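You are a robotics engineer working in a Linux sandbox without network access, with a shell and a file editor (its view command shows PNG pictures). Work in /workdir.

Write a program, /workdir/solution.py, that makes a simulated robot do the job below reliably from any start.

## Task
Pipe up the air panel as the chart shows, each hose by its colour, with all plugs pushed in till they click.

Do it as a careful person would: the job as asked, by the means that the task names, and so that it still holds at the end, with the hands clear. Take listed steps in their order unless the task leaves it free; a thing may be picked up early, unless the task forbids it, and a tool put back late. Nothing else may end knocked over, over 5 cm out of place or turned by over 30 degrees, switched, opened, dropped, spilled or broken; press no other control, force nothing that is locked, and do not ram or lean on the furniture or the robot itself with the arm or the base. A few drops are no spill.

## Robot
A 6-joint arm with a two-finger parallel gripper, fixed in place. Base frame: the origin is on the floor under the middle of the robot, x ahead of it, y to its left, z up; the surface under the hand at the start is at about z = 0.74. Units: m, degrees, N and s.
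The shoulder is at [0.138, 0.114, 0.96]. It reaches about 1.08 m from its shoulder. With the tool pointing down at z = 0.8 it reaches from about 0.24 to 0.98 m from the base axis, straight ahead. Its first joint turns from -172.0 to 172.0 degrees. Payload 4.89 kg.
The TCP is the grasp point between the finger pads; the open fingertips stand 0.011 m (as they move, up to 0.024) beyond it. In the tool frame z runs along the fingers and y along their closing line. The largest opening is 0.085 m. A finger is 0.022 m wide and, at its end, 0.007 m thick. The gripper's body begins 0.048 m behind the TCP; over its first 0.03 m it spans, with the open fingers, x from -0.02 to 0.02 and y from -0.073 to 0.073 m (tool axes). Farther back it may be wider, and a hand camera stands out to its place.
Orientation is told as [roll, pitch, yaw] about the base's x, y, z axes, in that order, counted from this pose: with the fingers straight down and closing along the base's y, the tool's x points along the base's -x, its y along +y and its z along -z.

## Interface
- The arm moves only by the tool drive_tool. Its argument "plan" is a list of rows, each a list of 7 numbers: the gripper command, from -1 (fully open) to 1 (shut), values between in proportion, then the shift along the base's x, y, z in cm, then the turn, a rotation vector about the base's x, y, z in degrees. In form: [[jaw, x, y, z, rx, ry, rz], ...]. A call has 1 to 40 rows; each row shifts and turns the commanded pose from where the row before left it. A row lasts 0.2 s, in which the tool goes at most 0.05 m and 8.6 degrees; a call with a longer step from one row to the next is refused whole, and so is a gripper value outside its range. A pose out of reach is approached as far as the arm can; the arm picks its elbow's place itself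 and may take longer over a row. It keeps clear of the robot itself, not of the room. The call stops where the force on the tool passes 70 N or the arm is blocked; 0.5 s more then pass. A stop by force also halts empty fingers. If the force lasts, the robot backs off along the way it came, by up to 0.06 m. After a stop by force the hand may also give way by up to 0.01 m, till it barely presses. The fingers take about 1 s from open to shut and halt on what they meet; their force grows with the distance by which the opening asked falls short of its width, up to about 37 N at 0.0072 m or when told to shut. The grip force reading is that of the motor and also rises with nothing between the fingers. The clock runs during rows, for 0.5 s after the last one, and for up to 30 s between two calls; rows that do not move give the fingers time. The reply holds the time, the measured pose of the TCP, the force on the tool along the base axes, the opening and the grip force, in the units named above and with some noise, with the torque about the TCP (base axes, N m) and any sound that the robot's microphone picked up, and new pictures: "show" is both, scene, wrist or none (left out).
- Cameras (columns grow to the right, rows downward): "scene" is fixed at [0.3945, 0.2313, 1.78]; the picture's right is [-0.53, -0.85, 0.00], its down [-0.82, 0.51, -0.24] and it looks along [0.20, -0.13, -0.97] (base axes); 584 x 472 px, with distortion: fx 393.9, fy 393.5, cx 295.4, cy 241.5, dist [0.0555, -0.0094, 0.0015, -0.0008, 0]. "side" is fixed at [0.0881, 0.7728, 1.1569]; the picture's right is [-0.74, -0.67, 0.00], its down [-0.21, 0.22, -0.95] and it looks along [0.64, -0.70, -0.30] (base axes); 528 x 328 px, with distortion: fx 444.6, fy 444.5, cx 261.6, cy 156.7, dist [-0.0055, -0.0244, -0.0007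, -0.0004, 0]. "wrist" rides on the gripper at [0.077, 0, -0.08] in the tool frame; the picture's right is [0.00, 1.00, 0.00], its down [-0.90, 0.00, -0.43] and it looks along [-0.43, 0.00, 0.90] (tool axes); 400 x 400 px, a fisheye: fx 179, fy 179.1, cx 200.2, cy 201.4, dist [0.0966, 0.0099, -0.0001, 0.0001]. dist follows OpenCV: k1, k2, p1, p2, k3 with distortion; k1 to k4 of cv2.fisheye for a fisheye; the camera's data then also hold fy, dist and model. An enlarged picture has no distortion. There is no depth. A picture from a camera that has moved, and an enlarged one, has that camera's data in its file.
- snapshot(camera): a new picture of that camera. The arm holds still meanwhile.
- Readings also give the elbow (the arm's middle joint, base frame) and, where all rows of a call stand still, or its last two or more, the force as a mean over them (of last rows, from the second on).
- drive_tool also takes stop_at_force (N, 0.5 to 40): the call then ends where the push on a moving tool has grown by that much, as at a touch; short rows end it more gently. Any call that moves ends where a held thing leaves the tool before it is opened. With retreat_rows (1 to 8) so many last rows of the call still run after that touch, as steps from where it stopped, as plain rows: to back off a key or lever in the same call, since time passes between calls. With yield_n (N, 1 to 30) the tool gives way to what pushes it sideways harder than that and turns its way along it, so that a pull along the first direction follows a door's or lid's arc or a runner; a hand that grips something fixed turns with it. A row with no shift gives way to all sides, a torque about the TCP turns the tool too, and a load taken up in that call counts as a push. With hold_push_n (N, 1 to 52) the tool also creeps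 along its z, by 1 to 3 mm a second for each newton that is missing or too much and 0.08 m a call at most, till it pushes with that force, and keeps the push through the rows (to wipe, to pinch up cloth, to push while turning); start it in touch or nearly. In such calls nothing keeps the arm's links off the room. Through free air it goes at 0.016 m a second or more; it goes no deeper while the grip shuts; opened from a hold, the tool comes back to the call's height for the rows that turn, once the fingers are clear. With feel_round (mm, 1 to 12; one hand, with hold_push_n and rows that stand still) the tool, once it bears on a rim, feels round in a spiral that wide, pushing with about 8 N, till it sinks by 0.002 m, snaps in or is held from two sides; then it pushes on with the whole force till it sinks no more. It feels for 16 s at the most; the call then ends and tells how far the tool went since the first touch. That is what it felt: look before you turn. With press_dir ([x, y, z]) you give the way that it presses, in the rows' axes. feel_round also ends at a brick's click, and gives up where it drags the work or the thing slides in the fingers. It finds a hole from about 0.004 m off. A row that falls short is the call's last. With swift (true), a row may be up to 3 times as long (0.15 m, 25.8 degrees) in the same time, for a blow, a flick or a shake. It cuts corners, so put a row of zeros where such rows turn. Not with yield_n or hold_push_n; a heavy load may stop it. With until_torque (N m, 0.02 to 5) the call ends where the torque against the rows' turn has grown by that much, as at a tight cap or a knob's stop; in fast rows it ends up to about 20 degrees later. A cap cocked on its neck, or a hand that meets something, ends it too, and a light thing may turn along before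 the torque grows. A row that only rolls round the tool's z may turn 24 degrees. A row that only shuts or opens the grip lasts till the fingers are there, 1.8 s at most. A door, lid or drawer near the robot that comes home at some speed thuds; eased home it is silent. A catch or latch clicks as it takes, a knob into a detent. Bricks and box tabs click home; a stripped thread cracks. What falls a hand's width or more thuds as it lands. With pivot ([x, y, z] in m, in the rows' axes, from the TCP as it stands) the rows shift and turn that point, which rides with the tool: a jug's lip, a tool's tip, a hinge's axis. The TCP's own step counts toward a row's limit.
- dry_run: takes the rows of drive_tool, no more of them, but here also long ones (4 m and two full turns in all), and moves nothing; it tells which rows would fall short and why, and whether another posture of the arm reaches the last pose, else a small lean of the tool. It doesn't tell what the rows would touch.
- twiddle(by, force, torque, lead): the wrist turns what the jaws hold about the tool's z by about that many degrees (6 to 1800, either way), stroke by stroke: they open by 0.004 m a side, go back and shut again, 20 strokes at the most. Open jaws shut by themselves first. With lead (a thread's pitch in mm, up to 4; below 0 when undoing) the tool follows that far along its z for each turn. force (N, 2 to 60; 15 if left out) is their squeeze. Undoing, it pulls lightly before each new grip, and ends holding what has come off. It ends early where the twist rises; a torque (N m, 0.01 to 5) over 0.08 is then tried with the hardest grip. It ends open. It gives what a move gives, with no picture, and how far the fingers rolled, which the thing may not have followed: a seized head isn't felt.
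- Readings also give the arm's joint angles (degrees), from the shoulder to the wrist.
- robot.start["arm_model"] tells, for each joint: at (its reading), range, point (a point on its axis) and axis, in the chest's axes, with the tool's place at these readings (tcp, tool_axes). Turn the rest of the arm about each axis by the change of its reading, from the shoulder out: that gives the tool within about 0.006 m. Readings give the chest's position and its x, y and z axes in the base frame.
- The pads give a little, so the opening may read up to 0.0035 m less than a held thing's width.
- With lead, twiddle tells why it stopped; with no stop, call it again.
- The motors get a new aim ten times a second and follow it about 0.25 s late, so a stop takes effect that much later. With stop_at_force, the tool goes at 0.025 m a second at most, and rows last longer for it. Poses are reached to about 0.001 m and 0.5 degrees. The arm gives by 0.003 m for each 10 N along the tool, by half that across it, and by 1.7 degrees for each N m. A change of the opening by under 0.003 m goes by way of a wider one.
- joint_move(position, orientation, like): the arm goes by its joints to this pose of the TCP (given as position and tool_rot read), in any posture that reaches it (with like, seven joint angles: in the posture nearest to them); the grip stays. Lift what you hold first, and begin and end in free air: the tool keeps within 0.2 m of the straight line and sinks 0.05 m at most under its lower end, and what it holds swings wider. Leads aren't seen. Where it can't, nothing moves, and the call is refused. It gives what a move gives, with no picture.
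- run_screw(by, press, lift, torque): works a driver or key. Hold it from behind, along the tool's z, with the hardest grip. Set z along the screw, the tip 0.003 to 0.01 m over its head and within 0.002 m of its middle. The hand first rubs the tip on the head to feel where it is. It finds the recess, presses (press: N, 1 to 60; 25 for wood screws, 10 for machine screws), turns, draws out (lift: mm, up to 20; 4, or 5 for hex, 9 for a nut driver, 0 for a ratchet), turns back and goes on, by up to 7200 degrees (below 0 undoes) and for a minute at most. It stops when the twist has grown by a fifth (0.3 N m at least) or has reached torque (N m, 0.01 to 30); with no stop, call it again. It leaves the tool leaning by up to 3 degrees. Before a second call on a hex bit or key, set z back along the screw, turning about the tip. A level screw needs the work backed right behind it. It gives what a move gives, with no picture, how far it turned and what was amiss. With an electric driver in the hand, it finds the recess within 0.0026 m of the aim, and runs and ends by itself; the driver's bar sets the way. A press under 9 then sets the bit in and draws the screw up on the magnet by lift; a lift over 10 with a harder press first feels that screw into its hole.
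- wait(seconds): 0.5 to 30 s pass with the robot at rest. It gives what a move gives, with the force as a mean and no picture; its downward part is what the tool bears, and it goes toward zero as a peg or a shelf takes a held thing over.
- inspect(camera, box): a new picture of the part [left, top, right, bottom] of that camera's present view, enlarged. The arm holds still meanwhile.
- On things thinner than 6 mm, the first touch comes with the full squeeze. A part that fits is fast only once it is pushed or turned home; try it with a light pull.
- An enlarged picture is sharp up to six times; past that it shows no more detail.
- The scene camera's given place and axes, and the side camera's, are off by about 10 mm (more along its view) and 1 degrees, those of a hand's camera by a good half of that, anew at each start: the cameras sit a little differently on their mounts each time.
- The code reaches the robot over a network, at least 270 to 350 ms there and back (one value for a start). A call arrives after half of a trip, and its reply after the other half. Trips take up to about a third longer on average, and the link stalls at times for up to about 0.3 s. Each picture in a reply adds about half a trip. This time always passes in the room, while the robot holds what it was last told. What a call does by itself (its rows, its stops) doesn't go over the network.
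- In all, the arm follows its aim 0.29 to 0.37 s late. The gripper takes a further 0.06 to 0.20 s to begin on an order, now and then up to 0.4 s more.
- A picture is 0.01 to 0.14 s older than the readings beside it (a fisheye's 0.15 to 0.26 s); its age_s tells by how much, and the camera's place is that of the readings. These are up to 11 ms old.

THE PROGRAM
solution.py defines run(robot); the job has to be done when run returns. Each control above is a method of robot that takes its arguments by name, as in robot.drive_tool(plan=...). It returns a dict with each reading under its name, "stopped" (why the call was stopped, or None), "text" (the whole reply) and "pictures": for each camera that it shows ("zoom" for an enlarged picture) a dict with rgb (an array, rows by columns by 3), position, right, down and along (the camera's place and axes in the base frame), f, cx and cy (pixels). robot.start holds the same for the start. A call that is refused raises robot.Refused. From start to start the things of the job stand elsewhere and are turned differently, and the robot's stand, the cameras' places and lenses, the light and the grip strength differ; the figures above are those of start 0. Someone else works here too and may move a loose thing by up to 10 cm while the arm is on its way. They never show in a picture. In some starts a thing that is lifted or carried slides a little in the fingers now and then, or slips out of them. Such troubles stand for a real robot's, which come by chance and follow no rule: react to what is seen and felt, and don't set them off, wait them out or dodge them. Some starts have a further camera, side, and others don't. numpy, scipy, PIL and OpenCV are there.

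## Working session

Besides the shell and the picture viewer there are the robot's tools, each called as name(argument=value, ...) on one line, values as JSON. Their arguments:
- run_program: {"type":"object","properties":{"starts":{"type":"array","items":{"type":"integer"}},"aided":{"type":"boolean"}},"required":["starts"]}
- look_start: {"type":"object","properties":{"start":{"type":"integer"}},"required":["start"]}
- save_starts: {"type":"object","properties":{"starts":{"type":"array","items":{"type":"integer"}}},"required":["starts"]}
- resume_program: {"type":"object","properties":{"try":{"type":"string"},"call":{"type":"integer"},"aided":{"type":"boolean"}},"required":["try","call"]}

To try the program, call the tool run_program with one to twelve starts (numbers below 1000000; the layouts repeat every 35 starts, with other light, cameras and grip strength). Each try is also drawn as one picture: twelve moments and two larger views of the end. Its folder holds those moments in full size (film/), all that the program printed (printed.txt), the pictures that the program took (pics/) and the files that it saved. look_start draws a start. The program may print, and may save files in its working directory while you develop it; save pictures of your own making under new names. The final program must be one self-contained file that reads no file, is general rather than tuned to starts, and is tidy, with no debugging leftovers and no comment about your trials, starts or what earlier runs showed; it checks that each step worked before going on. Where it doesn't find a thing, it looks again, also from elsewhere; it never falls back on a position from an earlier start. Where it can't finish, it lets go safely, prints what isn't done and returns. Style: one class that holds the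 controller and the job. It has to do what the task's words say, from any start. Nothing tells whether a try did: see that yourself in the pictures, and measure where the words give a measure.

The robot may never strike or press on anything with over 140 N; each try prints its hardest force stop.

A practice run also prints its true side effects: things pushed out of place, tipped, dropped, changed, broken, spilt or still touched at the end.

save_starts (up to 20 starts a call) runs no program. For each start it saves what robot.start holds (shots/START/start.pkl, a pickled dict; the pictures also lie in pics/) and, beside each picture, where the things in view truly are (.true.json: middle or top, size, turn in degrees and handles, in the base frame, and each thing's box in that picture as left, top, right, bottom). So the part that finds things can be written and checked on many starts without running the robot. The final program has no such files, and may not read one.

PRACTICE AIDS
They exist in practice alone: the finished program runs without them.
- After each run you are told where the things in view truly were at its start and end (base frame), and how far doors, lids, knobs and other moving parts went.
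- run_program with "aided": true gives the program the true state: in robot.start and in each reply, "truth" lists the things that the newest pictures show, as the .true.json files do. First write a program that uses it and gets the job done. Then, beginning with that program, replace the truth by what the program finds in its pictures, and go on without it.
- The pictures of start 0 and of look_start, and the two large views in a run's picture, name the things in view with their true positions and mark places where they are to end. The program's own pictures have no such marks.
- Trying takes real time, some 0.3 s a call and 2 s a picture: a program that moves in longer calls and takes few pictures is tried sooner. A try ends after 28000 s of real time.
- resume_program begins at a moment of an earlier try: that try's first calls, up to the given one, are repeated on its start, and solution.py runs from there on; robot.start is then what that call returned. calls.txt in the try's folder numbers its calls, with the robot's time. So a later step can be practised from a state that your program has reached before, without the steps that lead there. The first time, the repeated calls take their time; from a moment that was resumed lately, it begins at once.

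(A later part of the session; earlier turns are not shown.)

```bash
cd /workdir; cat dev/build.sh; cat dev/job_wrong.py; cat dev/job.py; wc -l dev/main.py solution.py
```

```text
#!/bin/bash
cd /workdir; cat dev/main.py dev/harness.py ${1:-dev/job.py} > solution.py; python3 -m py_compile solution.py
# test of the repair: until two ends of a colour are seated, a wrong pairing is believed
_pair = PanelPiper.pair_up
def _wrong(self, ends, ways):
    r = _pair(self, ends, ways); c = ends[0].colour; n = sum(e.centre[2] == PORT_HEIGHT for e in ends)
    done = vars(self).setdefault('spoilt', set())
    if len(ends) == 4 and n >= (2 if c == 'black' else 4): done.add(c)
    if len(ends) == 4 and c not in done and n >= 1:
        ports = [p for h in CHART[c] for p in h if p in self.seated]; ports += [None] * (4 - len(ports))
        bad = [p for _, p in r[1:] if not self.misplaced(c, ports, p)]
        if bad: return [(0, bad[0])] + [(20, p) for _, p in r if p != bad[0]]
    return r
PanelPiper.pair_up = _wrong
def develop(job):
    job.pipe_up()
def develop(job):
    job.pipe_up()
  1079 dev/main.py
  1125 solution.py
  2204 total
```

```bash
cd /workdir; sed -n 1,420p dev/main.py
```

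```text
"""Pipes up the air panel: finds the sockets, traces the hoses and plugs them in."""
from collections import namedtuple
from itertools import combinations, permutations

import cv2
import numpy as np
from scipy import ndimage
from scipy.optimize import least_squares
from scipy.spatial.transform import Rotation

# The panel frame has its origin on the table under the mouth of port P, x into
# the sockets, y along the row of sockets and z up. Lengths are in metres.
PORTS = {"STOP OUT": 0.245, "STOP IN": 0.170, "P": 0.0, "1": -0.042, "2": -0.084,
         "3": -0.126, "4": -0.168, "5": -0.210, "VAC": -0.290, "LIFT UP": -0.365,
         "LIFT DOWN": -0.470}
PORT_HEIGHT = 0.040
AIR_OUTLET = np.array([-0.003, 0.082, 0.02])
TABLE_EDGE = -0.29
TABLE_HEIGHT = 0.74
# A wall stands to the right of the table; the forearm clears it with the wrist left of this.
RIGHT_LIMIT = -0.54

# The chart: each hose from left to right. The red one comes fixed to the AIR unit.
CHART = {"red": [("AIR", "P")],
         "black": [("STOP OUT", "2"), ("STOP IN", "1")],
         "blue": [("3", "LIFT DOWN"), ("5", "LIFT UP")],
         "white": [("4", "VAC")]}
HOSE_LENGTH = {"red": 0.25, "black": 0.458, "blue": 0.458, "white": 0.26}
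COLOURS = {port: colour for colour, hoses in CHART.items() for hose in hoses for port in hose}
MATES = {a: b for hoses in CHART.values() for hose in hoses for a, b in permutations(hose)}
# The long spans are closed last, so that they do not come to lie over loose plugs.
Half = namedtuple("Half", "middle ports")
LEFT = Half(0.12, ["STOP IN", "STOP OUT", "P", "1", "2"])
RIGHT = Half(-0.31, ["LIFT UP", "LIFT DOWN", "VAC", "4", "5", "3"])
STAGES = [(LEFT, LEFT.ports[:3])] + 4 * [(RIGHT, RIGHT.ports), (LEFT, LEFT.ports)]

# A plug, measured from the middle of its sleeve.
PLUG_RADIUS, SLEEVE_LENGTH = 0.007, 0.021
COLLAR, NOSE, TAIL = 0.0185, 0.028, 0.019
# How it looks from above: a layer, a stretch along it and one across it (mm), and a weight.
PLUG_PATTERN = [("own", (-8, 8), (-5, 5), 0.1), ("any", (-8, 8), (-5, 5), 0.375),
                ("own", (-8, 8), (-11, -9), -0.08), ("own", (-8, 8), (9, 11), -0.08),
                ("own", (-15, -13), (-5, 5), -0.22), ("metal", (13, 23), (-1, 1), 0.28),
                ("hose", (-28, -22), (0, 0), 0.19), ("hose", (-42, -30), (0, 0), 0.125),
                ("hose", (32, 40), (0, 0), -0.04)]
# For a plug in a port: the mix of red, green and blue that shows its sleeve, and where that begins.
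SLEEVES = {"red": ((1, -1, 0), 0.008), "black": ((0, -1, 0), 0.008),
           "blue": ((-1, 0, 1), 0.008), "white": ((0, 1, 0), 0.0068)}

FINGERS_DOWN = np.diag([-1.0, 1.0, -1.0])
CAMERA_IN_TOOL = np.array([0.077, 0.0, -0.08])
FINGERTIP = 0.0244
FULL_OPENING, PLUG_OPENING, HOSE_OPENING = 0.085, 0.021, 0.011
# The arm: where its first two axes meet, the links of its wrist and the length of the rest.
SHOULDER = np.array([0.06, 0.0, 0.96])
WRIST_ASIDE, WRIST_AHEAD, WRIST_TO_TCP, ARM_LENGTH = 0.134, 0.1, 0.242, 0.817
CARRY_HEIGHT = 0.068
X, Y, Z = np.eye(3)
CELL = 0.001
HOSE_STEP = 0.004
# A hose that rises to a port looks longer from above, by about this much.
RISE = 0.017
# The cost at which a traced way is no hose at all.
LOST_WAY = 50.0

Plug = namedtuple("Plug", "colour centre heading score")
Way = namedtuple("Way", "cost points headings")
Grip = namedtuple("Grip", "shift depth pitch roll")
LooseEnd = namedtuple("LooseEnd", "plug way anchor goals")


class PanelPiper:
    """The controller of the arm and the job it does."""

    def __init__(self, robot):
        self.robot = robot
        self.reply = robot.start
        self.origin = np.zeros(3)
        self.heading = 0.0
        self.camera_error = np.zeros(6)
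        self.jaw = -1.0
        self.aim, self.angles = np.zeros(3), np.zeros(3)
        self.adopt_pose()
        self.lens = robot.start["pictures"]["wrist"]
        self.lens_axes = self.camera_axes(self.lens) @ self.rotation(self.angles)
        self.reading_bias = (self.aim + self.rotation(self.angles) @ CAMERA_IN_TOOL
                             - self.lens["position"])
        self.seated = {"AIR"}
        self.gaps = {}
        self.astray = {}
        self.pairings = {}
        self.mishaps = []
        self.leans = {}
        self.outline = self.hand_outline()

    # ---------------------------------------------------------------- frames

    @staticmethod
    def rotation(angles):
        """The tool's axes, as columns, for [pitch, roll, yaw] in degrees, turned in that order."""
        return Rotation.from_euler("yxz", angles, degrees=True).as_matrix() @ FINGERS_DOWN

    @staticmethod
    def spin(degrees):
        return Rotation.from_euler("z", degrees, degrees=True).as_matrix()

    def to_base(self, points):
        return np.asarray(points) @ self.spin(self.heading).T + self.origin

    def to_panel(self, points):
        return (np.asarray(points) - self.origin) @ self.spin(self.heading)

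    @staticmethod
    def mouth(port):
        return np.array([0.0, PORTS[port], PORT_HEIGHT])

    # ---------------------------------------------------------------- motion

    def tcp(self):
        """The measured place of the TCP in the panel frame."""
        return self.to_panel(self.reply["position"] - self.reading_bias)

    def measured_angles(self):
        angles = Rotation.from_euler("xyz", self.reply["tool_rot"], degrees=True).as_euler("yxz", degrees=True)
        return angles - 360 * np.round((angles - self.angles) / 360)

    def adopt_pose(self):
        """Takes the measured pose as the commanded one."""
        self.aim, self.angles = np.array(self.reply["position"], float), self.measured_angles()

    def path(self, poses, step):
        """The commanded (place, angles) in the base frame, from now through these poses."""
        path = [(self.aim, self.angles)]
        for place, lean in poses:
            start, goal = path[-1], (self.to_base(place) + self.reading_bias, np.add(lean, self.heading * Z))
            count = int(max(np.linalg.norm(goal[0] - start[0]) / step, np.abs(goal[1] - start[1]).sum() / 8)) + 1
            path += zip(*(np.linspace(a, b, count + 1)[1:] for a, b in zip(start, goal)))
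        return path

    def rows(self, path):
        return [[self.jaw, *(100 * (after[0] - before[0])).tolist(),
                 *Rotation.from_matrix(self.rotation(after[1]) @ self.rotation(before[1]).T)
                 .as_rotvec(degrees=True).tolist()] for before, after in zip(path, path[1:])]

    def swing(self, wrist):
        """The angle of the arm's first joint with the wrist at a place."""
        ahead, left, _ = self.to_base(wrist) - SHOULDER
        return np.degrees(np.arctan2(left, ahead) - np.arcsin(WRIST_ASIDE / np.hypot(ahead, left))) - self.heading

    def reaches(self, pose, spare=0.01):
        """Whether the arm is long enough for a pose."""
        wrist = self.withdrawn(pose, WRIST_TO_TCP)[0]
        aside = self.spin(self.swing(wrist)) @ Y
        back = np.cross(aside, pose[0] - wrist)
        span = wrist - self.to_panel(SHOULDER) - WRIST_ASIDE * aside + WRIST_AHEAD * back / np.linalg.norm(back)
        return np.linalg.norm(span) < ARM_LENGTH - spare

    def move(self, *poses, step=0.04, **options):
        """Goes through the poses and comes to rest; False if the arm stopped or fell short."""
        path = self.path(poses, step)
        path += path[-1:] * 2
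        for first in range(0, len(path) - 1, 40):
            part = path[first:first + 41]
            self.reply = self.robot.drive_tool(plan=self.rows(part), **options)
            self.aim, self.angles = part[-1]
            if "on the row's line" in self.reply["text"]:
                places, angles = (ndimage.zoom(np.array(values), (20, 1), order=1) for values in zip(*part))
                nearest = np.linalg.norm(places - self.reply["position"], axis=1).argmin()
                self.aim, self.angles = places[nearest], angles[nearest]
                return False
            if self.reply["stopped"] or np.linalg.norm(self.reply["position"] - self.aim) > 0.006:
                self.adopt_pose()
                return False
        print("   d", np.round(1000 * (self.reply["position"] - self.aim), 1), np.round(self.measured_angles() - self.angles, 1))  #DEV
        # What the commanded pose has drifted by is taken out bit by bit.
        self.aim = self.aim + 0.35 * (self.reply["position"] - self.aim)
        self.angles = self.angles + 0.35 * (self.measured_angles() - self.angles)
        return True

    def withdrawn(self, pose, distance):
        """The pose that lies this far back along the fingers."""
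        return pose[0] - distance * self.rotation(pose[1])[:, 2], pose[1]

    def present_pose(self):
        return self.to_panel(self.aim - self.reading_bias), self.angles - self.heading * Z

    def set_opening(self, width):
        self.jaw = 1.0 - 2.0 * width / FULL_OPENING
        self.reply = self.robot.drive_tool(plan=[[self.jaw, 0, 0, 0, 0, 0, 0]])

    # --------------------------------------------------------------- cameras

    @staticmethod
    def camera_axes(picture):
        return np.array([picture["right"], picture["down"], picture["along"]], float)

    def corrected(self, picture, error):
        """A picture of the hand camera with the error of its mount taken out."""
        axes = self.camera_axes(picture)
        right, down, along = Rotation.from_rotvec(error[3:]).as_matrix().T @ axes
        return dict(picture, position=picture["position"] + error[:3] @ axes,
                    right=right, down=down, along=along)

    def project(self, picture, points):
        """Pixels at which a picture shows points of the panel frame."""
        seen = (self.to_base(points) - picture["position"]) @ self.camera_axes(picture).T
        depth = np.maximum(seen[..., 2:], 1e-6)
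        flat = seen[..., :2] / depth
        radius = np.linalg.norm(flat, axis=-1, keepdims=True) + 1e-12
        if picture.get("model") == "fisheye":
            angle = np.arctan(radius)
            flat = flat / radius * angle * np.polyval([*picture["dist"][::-1], 1.0], angle ** 2)
        elif picture.get("model") == "radial":
            flat = flat * np.polyval([picture["dist"][1], picture["dist"][0], 1.0],
                                     np.minimum(radius, 1.5) ** 2)
        return flat * [picture["f"], picture.get("fy", picture["f"])] + [picture["cx"], picture["cy"]]

    def rectify(self, pictures, grid):
        """The colours that the pictures show at a grid of points; NaN where unseen."""
        image = np.full(grid.shape, np.nan, np.float32)
        best = np.zeros(grid.shape[:2])
        for picture in pictures:
            pixels = self.project(picture, grid).astype(np.float32)
            size = np.array(picture["rgb"].shape[1::-1]) - 1
            inside = np.minimum(pixels, size - pixels).min(axis=-1)
            colours = cv2.remap(picture["rgb"], pixels[..., 0], pixels[..., 1], cv2.INTER_LINEAR)
            better = inside > best
            image[better], best[better] = colours[better], inside[better]
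        return image

    @staticmethod
    def grid(centre, down, across, half_down, half_across, cell):
        """Points of a rectangle, as rows by columns by 3."""
        rows, columns = (np.arange(-round(half / cell), round(half / cell) + 1) * cell
                         for half in (half_down, half_across))
        return centre + rows[:, None, None] * down + columns[None, :, None] * across

    def zoom(self, points):
        """An enlarged picture of the hand camera that covers these points, as it is given."""
        tool = self.rotation(self.measured_angles())
        right, down, along = self.lens_axes @ tool.T
        place = self.reply["position"] - self.reading_bias + tool @ CAMERA_IN_TOOL
        view = dict(self.lens, position=place, right=right, down=down, along=along)
        pixels = self.project(self.corrected(view, self.camera_error), points).reshape(-1, 2)
        size = np.array(self.lens["rgb"].shape[1::-1])
        low = np.clip(pixels.min(axis=0), 0, size - 30)
        high = np.clip(pixels.max(axis=0), low + 30, size)
        box = [int(value) for value in (*low, *high)]
        return self.robot.inspect(camera="wrist", box=box)["pictures"]["zoom"]

    def look(self, points):
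        return self.corrected(self.zoom(points), self.camera_error)

    def place_camera(self, place, angles):
        """Brings the hand camera to a place, or as near to it as the arm reaches with ease."""
        place = np.maximum(place - self.rotation(angles) @ CAMERA_IN_TOOL, [-np.inf, RIGHT_LIMIT, 0])
        inward = (self.to_panel(SHOULDER) - place) * [1, 1, 0]
        while not self.reaches((place, angles), 0.02):
            place = place + 0.01 * inward
        return self.move((place, angles))

    # ------------------------------------------------------------- the panel

    def match_sockets(self, pictures, centre, reach, turns, cell):
        """Sets the panel frame to where the row of brass sockets shows best.

        Returns how many of the sockets show there.
        """
        grid = self.grid(np.array([*centre[:2], PORT_HEIGHT]), X, Y, *reach, cell)
        image = self.rectify(pictures, grid)
        red, green, blue = np.moveaxis(np.nan_to_num(image) + 8, -1, 0)
        warmth = np.log(np.minimum(red, green) / blue)
        warmth = np.maximum(warmth, np.median(warmth[red > 8]))
        brass = (ndimage.gaussian_filter(warmth, 0.004 / cell)
                 - ndimage.gaussian_filter(warmth, 0.012 / cell))
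        brass = np.tanh(brass / 0.08).astype(np.float32)
        along = np.array(list(PORTS.values()))
        best = (-np.inf,)
        for turn in turns:
            offsets = np.outer(along, self.spin(turn)[:2, 1]) / cell
            shifted = [cv2.warpAffine(brass, np.array([[1, 0, -column], [0, 1, -row]]),
                                      brass.shape[::-1]) for row, column in offsets]
            total = sum(shifted)
            peak = np.unravel_index(np.argmax(total), total.shape)
            if total[peak] > best[0]:
                best = (total[peak], grid[peak], turn, sum(s[peak] > 0.25 for s in shifted))
        _, place, turn, count = best
        self.origin = self.to_base(place - PORT_HEIGHT * Z)
        self.heading += turn
        return count

    def find_bores(self, picture, reach):
        """Pixels of the bores that show near where they are expected, by port."""
        cell = 0.0004
        radius = np.linalg.norm(self.grid(np.zeros(3), Z, Y, 0.0068, 0.0068, cell), axis=-1)
        template = np.clip((radius - 0.0030) / 0.0008 + 0.5, 0, 1).astype(np.float32)
        disc = (radius < 0.0068).astype(np.float32)
        found = {}
        for port in PORTS:
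            grid = self.grid(self.mouth(port), Z, Y, reach + 0.007, reach + 0.007, cell)
            image = self.rectify([picture], grid)
            if np.isnan(image[tuple(np.array(grid.shape[:2]) // 2)]).any():
                continue
            shade = np.nan_to_num(image[..., 0] - 0.5 * image[..., 2])
            match = np.nan_to_num(cv2.matchTemplate(shade, template, cv2.TM_CCOEFF_NORMED, mask=disc),
                                  posinf=0)
            match[ndimage.maximum_filter(np.isnan(image[..., 0]), len(disc))
                  [len(disc) // 2:, len(disc) // 2:][:len(match), :len(match)]] = 0
            if match.max() < 0.8:
                continue
            weight = np.maximum(match - 0.85 * match.max(), 0)
            row, column = np.array(ndimage.center_of_mass(weight)) + len(disc) // 2
            found[port] = self.project(picture, grid[0, 0] + cell * (row * Z + column * Y))
        return found

    def adjust(self, sightings):
        """Fits the panel frame and the camera's mount to the bores seen; gives the miss in pixels."""
        def misses(values):
            self.camera_error, self.origin, self.heading = values[:6], values[6:9], np.degrees(values[9])
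            errors = [self.project(self.corrected(picture, self.camera_error), self.mouth(port)) - pixel
                      for picture, bores in sightings for port, pixel in bores.items()]
            return np.r_[np.ravel(errors), values[:3] / 0.02, values[3:6] / 0.03]

        guess = np.r_[self.camera_error, self.origin, np.radians(self.heading)]
        fit = least_squares(misses, guess, x_scale=1e-3, loss="soft_l1", f_scale=0.5)
        return float(np.percentile(np.abs(misses(fit.x)[:-6]), 90))

    def calibrate(self):
        """Measures the panel from near by, and with it the hand camera's own place."""
        pictures = []
        for middle in (0.17, -0.11, -0.38):
            target = np.array([0.0, middle, PORT_HEIGHT])
            self.place_camera(target + [-0.23, 0, 0.15], [-35, 0, 0])
            pictures.append(self.zoom([target - 0.14 * Y, target + 0.14 * Y]))
        views = [self.corrected(picture, self.camera_error) for picture in pictures]
        if self.match_sockets(views, -0.11 * Y, (0.08, 0.46), np.arange(-4, 4.1, 0.25), 0.001) < 9:
            return False
        sightings = [(picture, self.find_bores(view, 0.012)) for picture, view in zip(pictures, views)]
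        if sum(len(bores) for _, bores in sightings) < 8:
            return False
        self.adjust(sightings)
        target = np.array([0.0, -0.105, PORT_HEIGHT])
        for offset, angles in (([-0.14, 0.0, 0.11], [0, 0, 0]),
                               ([-0.16, -0.06, 0.13], [-25, 0, 35]),
                               ([-0.16, 0.07, 0.13], [-30, -30, -20]),
                               ([-0.16, 0.06, 0.13], [-25, 0, -55]),
                               ([-0.16, -0.07, 0.13], [-30, 30, 20])):
            self.place_camera(target + offset, angles)
            picture = self.zoom([target - 0.085 * Y, target + 0.085 * Y])
            sightings.append((picture, self.find_bores(self.corrected(picture, self.camera_error), 0.012)))
            miss = self.adjust(sightings)
        print("calib", [len(b) for _, b in sightings], round(miss, 2), np.round(self.camera_error * 1000, 1), np.round(self.origin, 4), round(self.heading, 2))  #DEV
        return miss < 1.0 and sum(bool(bores) for _, bores in sightings) >= 6

    def find_panel(self):
        """Looks for the panel with the fixed camera, then with the hand camera from several places."""
        for side in (None, 0.2, -0.1, 0.45):
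            self.origin, self.heading = TABLE_HEIGHT * Z, 0.0
            self.camera_error = np.zeros(6)
            if side is None:
                picture = self.robot.start["pictures"]["scene"]
            else:
                self.place_camera(np.array([0.45, side, 0.38]), [-20, 0, 0])
                picture = self.robot.snapshot(camera="wrist")["pictures"]["wrist"]
            count = self.match_sockets([picture], 0.7 * X, (0.5, 0.9), np.arange(-45, 45.1, 0.75), 0.003)
            if count >= 8 and self.calibrate():
                return True
        return False

    # ------------------------------------------------------- plugs and hoses

    @staticmethod
    def ramp(values, low, high):
        return np.clip((values - low) / (high - low), 0, 1)

    def against_table(self, picture):
        """The picture as logarithms of its colours over those of the table around."""
        rgb = picture["rgb"]
        height = self.to_panel(picture["position"])[2]
        shrink = min(1.0, height / picture["f"] / 0.0022)
        small = cv2.resize(rgb, None, fx=shrink, fy=shrink, interpolation=cv2.INTER_AREA)
        corners = [[x, y, 0] for x, y in ((TABLE_EDGE, -0.8), (TABLE_EDGE, 0.6), (-0.005, 0.6), (-0.005, -0.8))]
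        outline = self.project(picture, np.linspace(corners, np.roll(corners, -1, axis=0), 20, axis=1))
        on_table = cv2.fillPoly(np.zeros(small.shape[:2], np.uint8),
                                [np.clip(shrink * outline, -1e4, 1e4).reshape(-1, 2).astype(np.int32)], 1)
        padded, on_table = np.pad(small, ((15, 15), (15, 15), (0, 0))), np.pad(on_table, 15)
        # Black and white in turns leave a median as it is.
        padded[on_table == 0] = 255 * (np.indices(on_table.shape).sum(axis=0) % 2)[on_table == 0, None]
        table = cv2.resize(cv2.medianBlur(padded, 31)[15:-15, 15:-15], rgb.shape[1::-1])
        ratios = np.log((rgb + np.float32(10)) / (table + np.float32(10)))
        # What is burnt out is whiter than it reads.
        burnt = (rgb.min(axis=-1) > 250) & (table[..., 2] < 245)
        ratios[burnt, 2] = np.maximum(ratios[burnt, 2], 0.18)
        return dict(picture, rgb=ratios)

    def colour_maps(self, pictures, centre, half_x, half_y):
        """How much each cell of a level rectangle looks like each hose colour, from 0 to 1."""
        grid = self.grid(np.asarray(centre), X, Y, half_x, half_y, CELL)
        ratios = self.rectify([self.against_table(picture) for picture in pictures], grid)
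        red, green, blue = np.moveaxis(np.nan_to_num(ratios), -1, 0)
        maps = {"red": self.ramp(red - (green + blue) / 2, 0.15, 0.6),
                "blue": self.ramp(blue - red, 0.3, 0.75)}
        plain = (1 - np.maximum(maps["red"], maps["blue"])) ** 2
        maps["white"] = plain * self.ramp(blue, 0.01, 0.16) * self.ramp(blue - red, 0.04, 0.11)
        # Shadows keep the warm tint of the table; black and bare metal lack it.
        darkness, grey = -(red + green + blue) / 3, ndimage.gaussian_filter(blue - red, 0.001 / CELL)
        maps["black"] = plain * self.ramp(darkness + 2 * grey, 0.45, 0.9) * self.ramp(darkness, 0.15, 0.35)
        return dict(maps, things=np.max(list(maps.values()), axis=0),
                    lines=plain * self.ramp(darkness - ndimage.gaussian_filter(darkness, 0.004 / CELL), 0.07, 0.3),
                    metal=plain * (1 - maps["black"]) * self.ramp(grey, 0.04, 0.12),
                    corner=grid[0, 0, :2], level=centre[2], eye=self.to_panel(pictures[0]["position"]))

    @staticmethod
    def sample(maps, layer, points):
        """Values of a layer of the maps at level points."""
        cells = np.moveaxis((points - maps["corner"]) / CELL, -1, 0)
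        return ndimage.map_coordinates(layer, cells, order=1)

    @staticmethod
    def direction(heading):
```

```bash
cd /workdir; sed -n 420,760p dev/main.py
```

```text
    def direction(heading):
        return np.stack([np.cos(np.radians(heading)), np.sin(np.radians(heading))], axis=-1)

    def patch(self, maps, layer, centres, headings, along, across):
        """Values of a layer on a rectangle that rides with a plug; its ranges are in millimetres."""
        ahead, aside = (0.001 * part.ravel() for part in np.meshgrid(
            np.arange(along[0], along[1] + 1, 2), np.arange(across[0], across[1] + 1, 2)))
        nose, left = (self.direction(np.asarray(headings) + turn)[..., None, :] for turn in (0, 90))
        return self.sample(maps, layer, centres[..., None, :] + ahead[:, None] * nose
                           + aside[:, None] * left)

    def layers(self, maps, colour):
        """Where a colour shows, where it shows or may be covered, where its hose may run, and metal."""
        covered = np.max([maps[other] for other in ("red", "blue", "black") if other != colour], axis=0)
        return {"own": maps[colour].copy(), "any": np.maximum(maps[colour], covered), "metal": maps["metal"],
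                "hose": ndimage.maximum_filter(np.maximum(maps[colour], 0.5 * covered), 5)}

    def fit_plug(self, maps, layers, colour, centre, headings, reach, cell=CELL):
        """The plug that fits best near a place: a sleeve, metal at both ends, a hose behind."""
        centres = self.grid(centre[:2], X[:2], Y[:2], reach, reach, cell).reshape(-1, 1, 2)
        shares = [self.patch(maps, layers[layer], centres, headings, along, across).mean(axis=-1)
                  for layer, along, across, _ in PLUG_PATTERN]
        score = sum(share * part[-1] for share, part in zip(shares, PLUG_PATTERN)) * self.ramp(shares[0], 0.1, 0.35)
        place, turn = np.unravel_index(np.argmax(score), score.shape)
        return Plug(colour, np.r_[centres[place, 0], maps["level"]], float(headings[turn]), score.max())

    def find_plugs(self, maps, colour):
        """What look like plugs of a colour on the table, the clearest first."""
        plugs, layers = [], self.layers(maps, colour)
        places = maps["corner"] + CELL * np.moveaxis(np.indices(maps[colour].shape), 0, -1)
        for port in self.seated & set(PORTS):
            seat = np.linalg.norm(places - self.flatten(maps, self.mouth(port) - COLLAR * X), axis=-1) < 0.016
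            layers["own"][seat] = layers["any"][seat] = 0
        rest = layers["own"] * (places[..., 0] < -0.004) * (places[..., 0] > TABLE_EDGE - 0.01)
        for _ in range(12):
            blobs = ndimage.gaussian_filter(rest, 0.004 / CELL)
            peak = np.unravel_index(blobs.argmax(), blobs.shape)
            if blobs[peak] < 0.45:
                break
            plug = self.fit_plug(maps, layers, colour, places[peak], np.arange(-180, 180, 10), 0.008, 0.002)
            plug = self.fit_plug(maps, layers, colour, plug.centre, plug.heading + np.arange(-8, 9, 2), 0.002)
            along, across = np.moveaxis((places - plug.centre[:2]) @ self.spin(plug.heading)[:2, :2], -1, 0)
            sleeve = (abs(along) < 0.013) & (abs(across) < 0.0075)
            rest[sleeve | (np.linalg.norm(places - places[peak], axis=-1) < 0.005)] = 0
            if plug.score > 0.68 and plug.centre[0] > TABLE_EDGE - 0.002:
                plugs.append(plug)
                layers["own"][sleeve] = layers["any"][sleeve] = 0
        return sorted(plugs, key=lambda plug: 0.02 * self.mishaps_at(plug.centre) - plug.score)

    @staticmethod
    def flatten(maps, point):
        """Where a point shows in the maps."""
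        ray = point - maps["eye"]
        return (maps["eye"] + ray * (maps["level"] - maps["eye"][2]) / ray[2])[:2]

    @staticmethod
    def stroke(maps, points, width):
        """A layer that is 1 along a line through these points, so many cells wide."""
        layer = np.zeros(maps["things"].shape, np.uint8)
        cells = np.round((points - maps["corner"]) / CELL).astype(np.int32)
        return cv2.polylines(layer, [cells[:, ::-1]], False, 1, width)

    def hose_map(self, maps, colour):
        """A layer that is 1 along the middle of the hoses of a colour, and less where they may be covered."""
        layers = [maps[colour]] + [0.25 * maps[other] for other in CHART] + [maps["lines"]] * (colour == "black")
        shown = ndimage.gaussian_filter(np.max(layers, axis=0), 0.001 / CELL)
        return 1 - (1 - shown / np.maximum(ndimage.maximum_filter(shown, 5), 0.35)) ** 2

    @staticmethod
    def prune(places, headings, costs):
        """The indices of the ways worth following: cheap, unlike each other and not all in one area."""
        order = np.argsort(costs)[:np.count_nonzero(costs < costs.min() + 20)]
        cells = np.c_[places[order] // 0.002, headings[order] % 360 // 8] @ [1e5, 1e2, 1]
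        order = order[np.sort(np.unique(cells, return_index=True)[1])]
        areas = places[order] // 0.03 @ [1e2, 1]
        order, areas = order[np.argsort(areas, kind="stable")], np.sort(areas)
        rank_in_area = np.arange(len(order)) - np.searchsorted(areas, areas)
        return order[np.argsort(costs[order] + 0.03 * rank_in_area)[:700]]

    def trace(self, maps, on_hose, plugs, first):
        """Follows the hose from one of the plugs, by a beam search for smooth ways.

        Gives the cheapest way of the hose's length to each plug, and last the cheapest to anywhere.
        """
        noses = np.array([plug.heading for plug in plugs])
        tails = np.array([self.flatten(maps, plug.centre - TAIL * self.spin(plug.heading) @ X)
                          for plug in plugs])
        rises = np.array([RISE * (plug.centre[2] == PORT_HEIGHT) for plug in plugs] + [0])
        lengths = HOSE_LENGTH[plugs[first].colour] + rises[first] + rises
        bends = np.array([0, -3, 3, -7, 7, -12, 12, -20, 20, -32, 32])
        places, headings, curls, total = tails[[first]], noses[[first]] + 180.0, np.zeros(1), np.zeros(1)
        steps, best = [], [(np.inf, 0, 0)] * len(lengths)
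        for travelled in np.arange(HOSE_STEP, 1.08 * lengths.max(), HOSE_STEP):
            headings = (headings[:, None] + bends).ravel()
            places = np.repeat(places, len(bends), axis=0) + HOSE_STEP * self.direction(headings)
            fit = np.maximum(self.sample(maps, on_hose, places), 0.95 * (places[:, 0] < TABLE_EDGE))
            total = (total[:, None] + (bends / 40) ** 2 + ((bends - curls[:, None]) / 9) ** 2).ravel() + 2 * (1 - fit)
            curls = (0.75 * curls[:, None] + 0.25 * bends).ravel()
            keep = self.prune(places, headings, total)
            places, headings, curls, total = places[keep], headings[keep], curls[keep], total[keep]
            steps.append((places, headings, keep // len(bends)))
            misfit = (np.linalg.norm(places[:, None] - tails, axis=-1) / 0.003
                      + 3 * (1 - np.cos(np.radians(headings[:, None] - noses))))
            costs = total[:, None] + np.pad(misfit, ((0, 0), (0, 1))) + ((travelled - lengths) / 0.015) ** 2
            best = [min(old, (new.min(), len(steps), new.argmin())) for old, new in zip(best, costs.T)]
        ways = []
        for cost, count, index in best:
            way = []
            for places, headings, parents in steps[count - 1::-1]:
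                way.insert(0, (*places[index], headings[index]))
                index = parents[index]
            ways.append(Way(min(cost, LOST_WAY), np.array(way)[:, :2], np.array(way)[:, 2]))
        return ways

    def is_plug(self, maps, on_hose, plug, others):
        """Whether a plug shows clearly, or a hose leads from it to one of the others."""
        if plug.score > 0.88:
            return True
        _, *ways, anywhere = self.trace(maps, on_hose, [plug] + [other for other in others if other is not plug], 0)
        return any(way.cost < min(anywhere.cost + 12, LOST_WAY) for way in ways)

    def hidden_end(self, maps, on_hose, ends, ports, ways):
        """A plug that does not show: it is where the hose runs to from an end that lacks a partner."""
        def cost(pair):
            hose = tuple(ports[end] for end in pair)
            if all(hose):
                return 0 if hose in CHART[ends[0].colour] else np.inf
            return min(ways[a][b].cost for a, b in permutations(pair))

        lonely = 0
        if len(ends) == 3:
            a, b = min(combinations(range(3), 2), key=cost)
            lonely, on_hose = 3 - a - b, on_hose - 0.15 * self.stroke(maps, ways[a][b].points, 7)
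        way = self.trace(maps, on_hose, ends, lonely)[-1]
        centre = way.points[-1] + TAIL * self.direction(way.headings[-1])
        return Plug(ends[0].colour, np.r_[centre, PLUG_RADIUS], way.headings[-1], 0.0)

    def find_ends(self, maps, colour):
        """The ends of the hoses of a colour, the port of each (or None) and the ways between them."""
        count = 2 * len(CHART[colour])
        ports = [port for hose in CHART[colour] for port in hose if port in self.seated]
        ends = [Plug(colour, AIR_OUTLET + TAIL * X if port == "AIR" else self.mouth(port) - COLLAR * X, 0.0, 1.0)
                for port in ports]
        ports += [None] * (count - len(ports))
        plugs, on_hose = self.find_plugs(maps, colour), self.hose_map(maps, colour)
        unmatched = [end for end, port in zip(ends, ports) if MATES[port] not in ports] + plugs
        for plug in plugs:
            if len(ends) < count and self.is_plug(maps, on_hose, plug, unmatched):
                ends.append(plug)
        ends = ends or plugs[:1]
        while True:
            ways = [self.trace(maps, on_hose, ends, first) for first in range(len(ends))]
            if len(ends) in (0, count):
                return ends, ports, ways
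            ends.append(self.hidden_end(maps, on_hose, ends, ports, ways))

    def pair_up(self, ends, ways):
        """How hoses may join these ends, as (doubt, partner of each), the likeliest first.

        What earlier looks showed counts too, as far as the ends are known again by their places.
        """
        if len(ends) == 2:
            return [(0.0, [1, 0])]
        # Ends i and j are partners in the pairing numbered (i xor j) - 1.
        pairings = np.arange(4) ^ np.arange(1, 4)[:, None]
        costs = np.array([[way.cost for way in row[:-1]] for row in ways])
        doubts = np.minimum(costs, costs.T)[np.arange(4), pairings].sum(axis=1) / 2
        doubts -= doubts.min()
        places = np.array([end.centre for end in ends])
        if ends[0].colour in self.pairings:
            earlier_places, earlier_doubts = self.pairings[ends[0].colour]
            orders = np.array(list(permutations(range(4))))
            gaps = np.linalg.norm(places - earlier_places[orders], axis=-1)
            moved = 30 * (np.minimum(gaps / 0.025, 1) ** 2).sum(axis=1, keepdims=True)
            recalled = (earlier_doubts[(orders[:, :1] ^ orders[:, 1:]) - 1] + moved - moved.min()).min(axis=0)
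            doubts = np.maximum(doubts, 0.9 * recalled + 0.3 * doubts)
        self.pairings[ends[0].colour] = (places, doubts)
        return sorted(zip(doubts, pairings.tolist()))

    def note_move(self, plug, place):
        """Remembers where a plug was put, so that it is known again."""
        if plug.colour in self.pairings:
            places = self.pairings[plug.colour][0]
            places[np.linalg.norm(places - plug.centre, axis=1).argmin()] = place

    # -------------------------------------------------------------- gripping

    @staticmethod
    def hand_outline():
        """Points on the outside of the hand at its ready opening, in the tool frame."""
        heights = np.arange(0, 0.151, 0.005)
        wide = np.interp(heights, [0, 0.038, 0.05, 0.065, 0.085], [0.018, 0.025, 0.037, 0.054, 0.066])
        thick = np.interp(heights, [0.045, 0.05], [0.011, 0.02])
        points = [(a * x, b * y, height) for x, y, height in zip(thick, wide, heights)
                  for a in (-1, 0, 1) for b in (-1, -0.5, 0.5, 1)]
        points += [(x, y, 0.11) for x in (-0.06, 0.065, 0.098) for y in (-0.025, 0, 0.025)]
        return np.array(points) * [1, 1, -1] + FINGERTIP * Z

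    def hand_fits(self, pose):
        """Whether the arm reaches a pose, clear of the wall, the panel and the plugs in it."""
        x, y, z = (pose[0] + self.outline @ self.rotation(pose[1]).T).T
        hit = (x > 0) & (z < 0.007) | (x > 0.006) & (z < 0.082) | (x > 0.012) & (z < 0.12)
        for port, along in PORTS.items():
            front = -0.042 if port in self.seated else -0.003
            hit |= (x > front) & (np.hypot(y - along, z - PORT_HEIGHT) < 0.012)
        return (not hit.any() and self.withdrawn(pose, 0.2)[0][1] > RIGHT_LIMIT
                and self.reaches(pose) and self.reaches(self.withdrawn(pose, 0.07), 0.003))

    def holding_pose(self, centre, heading, grip):
        """The pose of the TCP at which the fingers have a plug in this grip."""
        angles = np.array([grip.pitch, grip.roll, heading], float)
        return self.withdrawn((centre + grip.shift * self.spin(heading) @ X, angles),
                              FINGERTIP - grip.depth)

    def wrist_heading(self, place, heading):
        """A heading, counted so that the wrist can turn to it at this place."""
        middle = self.swing(place)
        return middle + np.clip((heading - middle + 180) % 360 - 180, -168, 168)

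    def clutter(self, maps, centre, heading, along, across):
        """The share that things take of a strip on either side of an axis; ranges in millimetres."""
        return max(self.ramp(self.patch(maps, maps["things"], centre[:2], heading, along, side), 0.5, 0.9).mean()
                   for side in (across, (-across[1], -across[0])))

    def plan_grip(self, maps, plug, pitch, crowded=False):
        """A firm grip on a plug that lies on the table, with room for the hand; or None.

        A crowded grip puts up with a hose beside the plug: the fingertips stay above it.
        """
        heading = self.wrist_heading(plug.centre, plug.heading)
        shifts = {shift: self.clutter(maps, plug.centre, heading, 1000 * shift + np.array([-11, 11]), (9, 15))
                  for shift in (-0.002, -0.005, 0.001)}
        for shift in sorted(shifts, key=shifts.get):
            free = shifts[shift] <= 0.025
            if not plug.score or not (free or crowded):
                break
            for roll in (0, 5, -5, 10, -10, 15, -15):
                tilt, lean = np.radians([abs(pitch), abs(roll)])
                depth = ((PLUG_RADIUS - 0.001 - 0.0125 * np.sin(lean)) / np.cos(lean)
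                         - 0.011 * np.sin(tilt)) / np.cos(tilt)
                grip = Grip(shift, depth if free else min(depth, 0.0025), pitch, roll)
                if depth > 0.002 and self.hand_fits(self.holding_pose(plug.centre, heading, grip)):
                    print("clutter", round(shifts[shift], 2)) if not free else None  #DEV
                    return grip
        return None

    def grip_as_taken(self, centre, heading, grip):
        """The grip that the fingers really have, from where the arm stood when they shut."""
        _, aside, along = self.rotation([grip.pitch, grip.roll, heading]).T
        shift, behind, _ = np.linalg.solve(np.c_[self.spin(heading) @ X, -along, aside], self.tcp() - centre)
        return grip._replace(shift=shift, depth=FINGERTIP - behind)

    def holds(self, low, high):
        return self.jaw > 0.99 and low < self.reply["opening"] < high

    def holds_plug(self):
        return self.holds(0.0105, 0.0165)

    def let_go(self):
        """Opens the fingers and takes them up out of the way."""
        self.set_opening(PLUG_OPENING)
        self.move(self.withdrawn(self.present_pose(), 0.07))

    def look_closely(self, place, heading):
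        """Colour maps round a place on the table, seen from straight above."""
        self.place_camera(np.r_[place[:2], 0.24], [0, 0, self.wrist_heading(place, heading)])
        picture = self.look([place + self.spin(heading) @ [ahead, aside, 0]
                             for ahead in (-0.07, 0.07) for aside in (-0.07, 0.07)])
        keep('hover', self, pictures=[picture], place=place, plug_heading=heading)  #DEV
        return self.colour_maps([picture], place, 0.08, 0.08)

    def take(self, pose, opening):
        """Lowers the open fingers to a pose and, if they get there, shuts them."""
        above = self.withdrawn(pose, 0.07)
        self.set_opening(opening)
        if self.move((above[0] + 0.03 * Z, above[1]), above):
            self.move(pose, step=0.005, stop_at_force=7)
            if self.tcp()[2] < pose[0][2] + 0.0025:
                self.set_opening(0)

    def mishaps_at(self, place):
        """How often something was tried in vain at this place."""
        return sum(np.linalg.norm(place[:2] - other[:2]) < 0.012 for other in self.mishaps)

    # ------------------------------------------------- moving plugs into the open

    def plan_hose_grip(self, maps, way):
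        """The best hold on a hose, close behind its plug, as (index, spot, heading, grip); or None."""
        options = []
        for index in range(2, len(way.points) - 10):
            spot = np.r_[way.points[index], 0]
            heading = min((self.wrist_heading(spot, way.headings[index] + flip) for flip in (0, 180)), key=abs)
            clutter = self.clutter(maps, spot, heading, (-10, 10), (5, 11))
            if spot[0] < TABLE_EDGE + 0.015 or clutter > 0.25:
                continue
            cost = index * HOSE_STEP + clutter + 0.06 * self.mishaps_at(spot)
            # Only next to the plug does the hose lie high enough for fingers that lean sideways.
            for roll in (0, 10, -10, 20, -20) if index < 5 else (0,):
                for pitch in (0, 12, -12, 22, -22) if abs(roll) < 20 else (0,):
                    raised = 0.012 * np.sin(np.radians([abs(pitch), abs(roll)])).sum() + 0.0002
                    options.append((cost + 0.001 * (abs(pitch) + abs(roll)),
                                    (index, spot, heading, Grip(0, -raised, pitch, roll))))
        holds = (hold for _, hold in sorted(options, key=lambda option: option[0]))
        return next((hold for hold in holds if self.hand_fits(self.holding_pose(*hold[1:]))), None)

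    def plan_landing(self, maps, end, distance, index, spot, heading, grip):
        """Where to take that hold, for the plug to lie in the open at a distance from the panel; or None."""
        plug = end.plug
        source = np.r_[max(plug.centre[0], TABLE_EDGE), plug.centre[1]]
        lead = np.linalg.norm(source - spot[:2]) + source[0] - plug.centre[0]
        goals = self.grid(spot[:2], X[:2], Y[:2], 0.2, 0.2, 0.01).reshape(-1, 2)
        span = np.linalg.norm(source - goals, axis=1)
        # A short end of hose carries the plug along stiffly, a long one tows it.
        limp = self.ramp(lead, 0.05, 0.15)
        landing = goals + (limp * lead * (source - goals) / np.maximum(span, 1e-6)[:, None]
                           + (1 - limp) * (plug.centre[:2] - spot[:2]))
        nose = NOSE * self.direction(plug.heading)
        own = self.stroke(maps, np.r_[[plug.centre[:2] + nose], end.way.points[:index + 10]], 17)
        room = ndimage.distance_transform_edt(maps["things"] * (1 - own) < 0.5) * CELL
        travel = np.linalg.norm(goals - spot[:2], axis=1)
        merit = (sum(np.minimum(self.sample(maps, room, place), wanted)
                     for place, wanted in ((landing, 0.035), (landing + nose, 0.02), (goals, 0.015)))
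                 - 0.1 * travel - np.maximum(0.03 - travel, 0) - limp * np.maximum(lead + 0.04 - span, 0)
                 - 0.25 * np.maximum(landing[:, 0] + distance, 0) - np.maximum(landing[:, 0] + 0.08, 0)
                 - 2 * np.maximum(TABLE_EDGE + 0.05 - np.minimum(landing[:, 0], goals[:, 0] + 0.02), 0))
        if end.anchor is not None:
            slack = (len(end.way.points) - index) * HOSE_STEP - 0.05
            merit -= 5 * np.maximum(np.linalg.norm(goals - end.anchor[:2] + TAIL * X[:2], axis=1) - slack, 0)
        for best in np.argsort(-merit)[:300]:
            if self.hand_fits(self.holding_pose(np.r_[goals[best], 0], heading, grip)):
                print("tug", index, spot.round(3), round(heading), grip[2:], "->", goals[best].round(3), "plug to", landing[best].round(3), merit[best].round(3))  #DEV
                return np.r_[goals[best], 0]
        return None

    def clear_plug(self, maps, end, distance):
        """Moves a plug by its hose into the open, if possible at least so far from the panel."""
        hold = self.plan_hose_grip(maps, end.way)
        goal = hold and self.plan_landing(maps, end, distance, *hold)
        if goal is None:
            return
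        index, spot, heading, grip = hold
```

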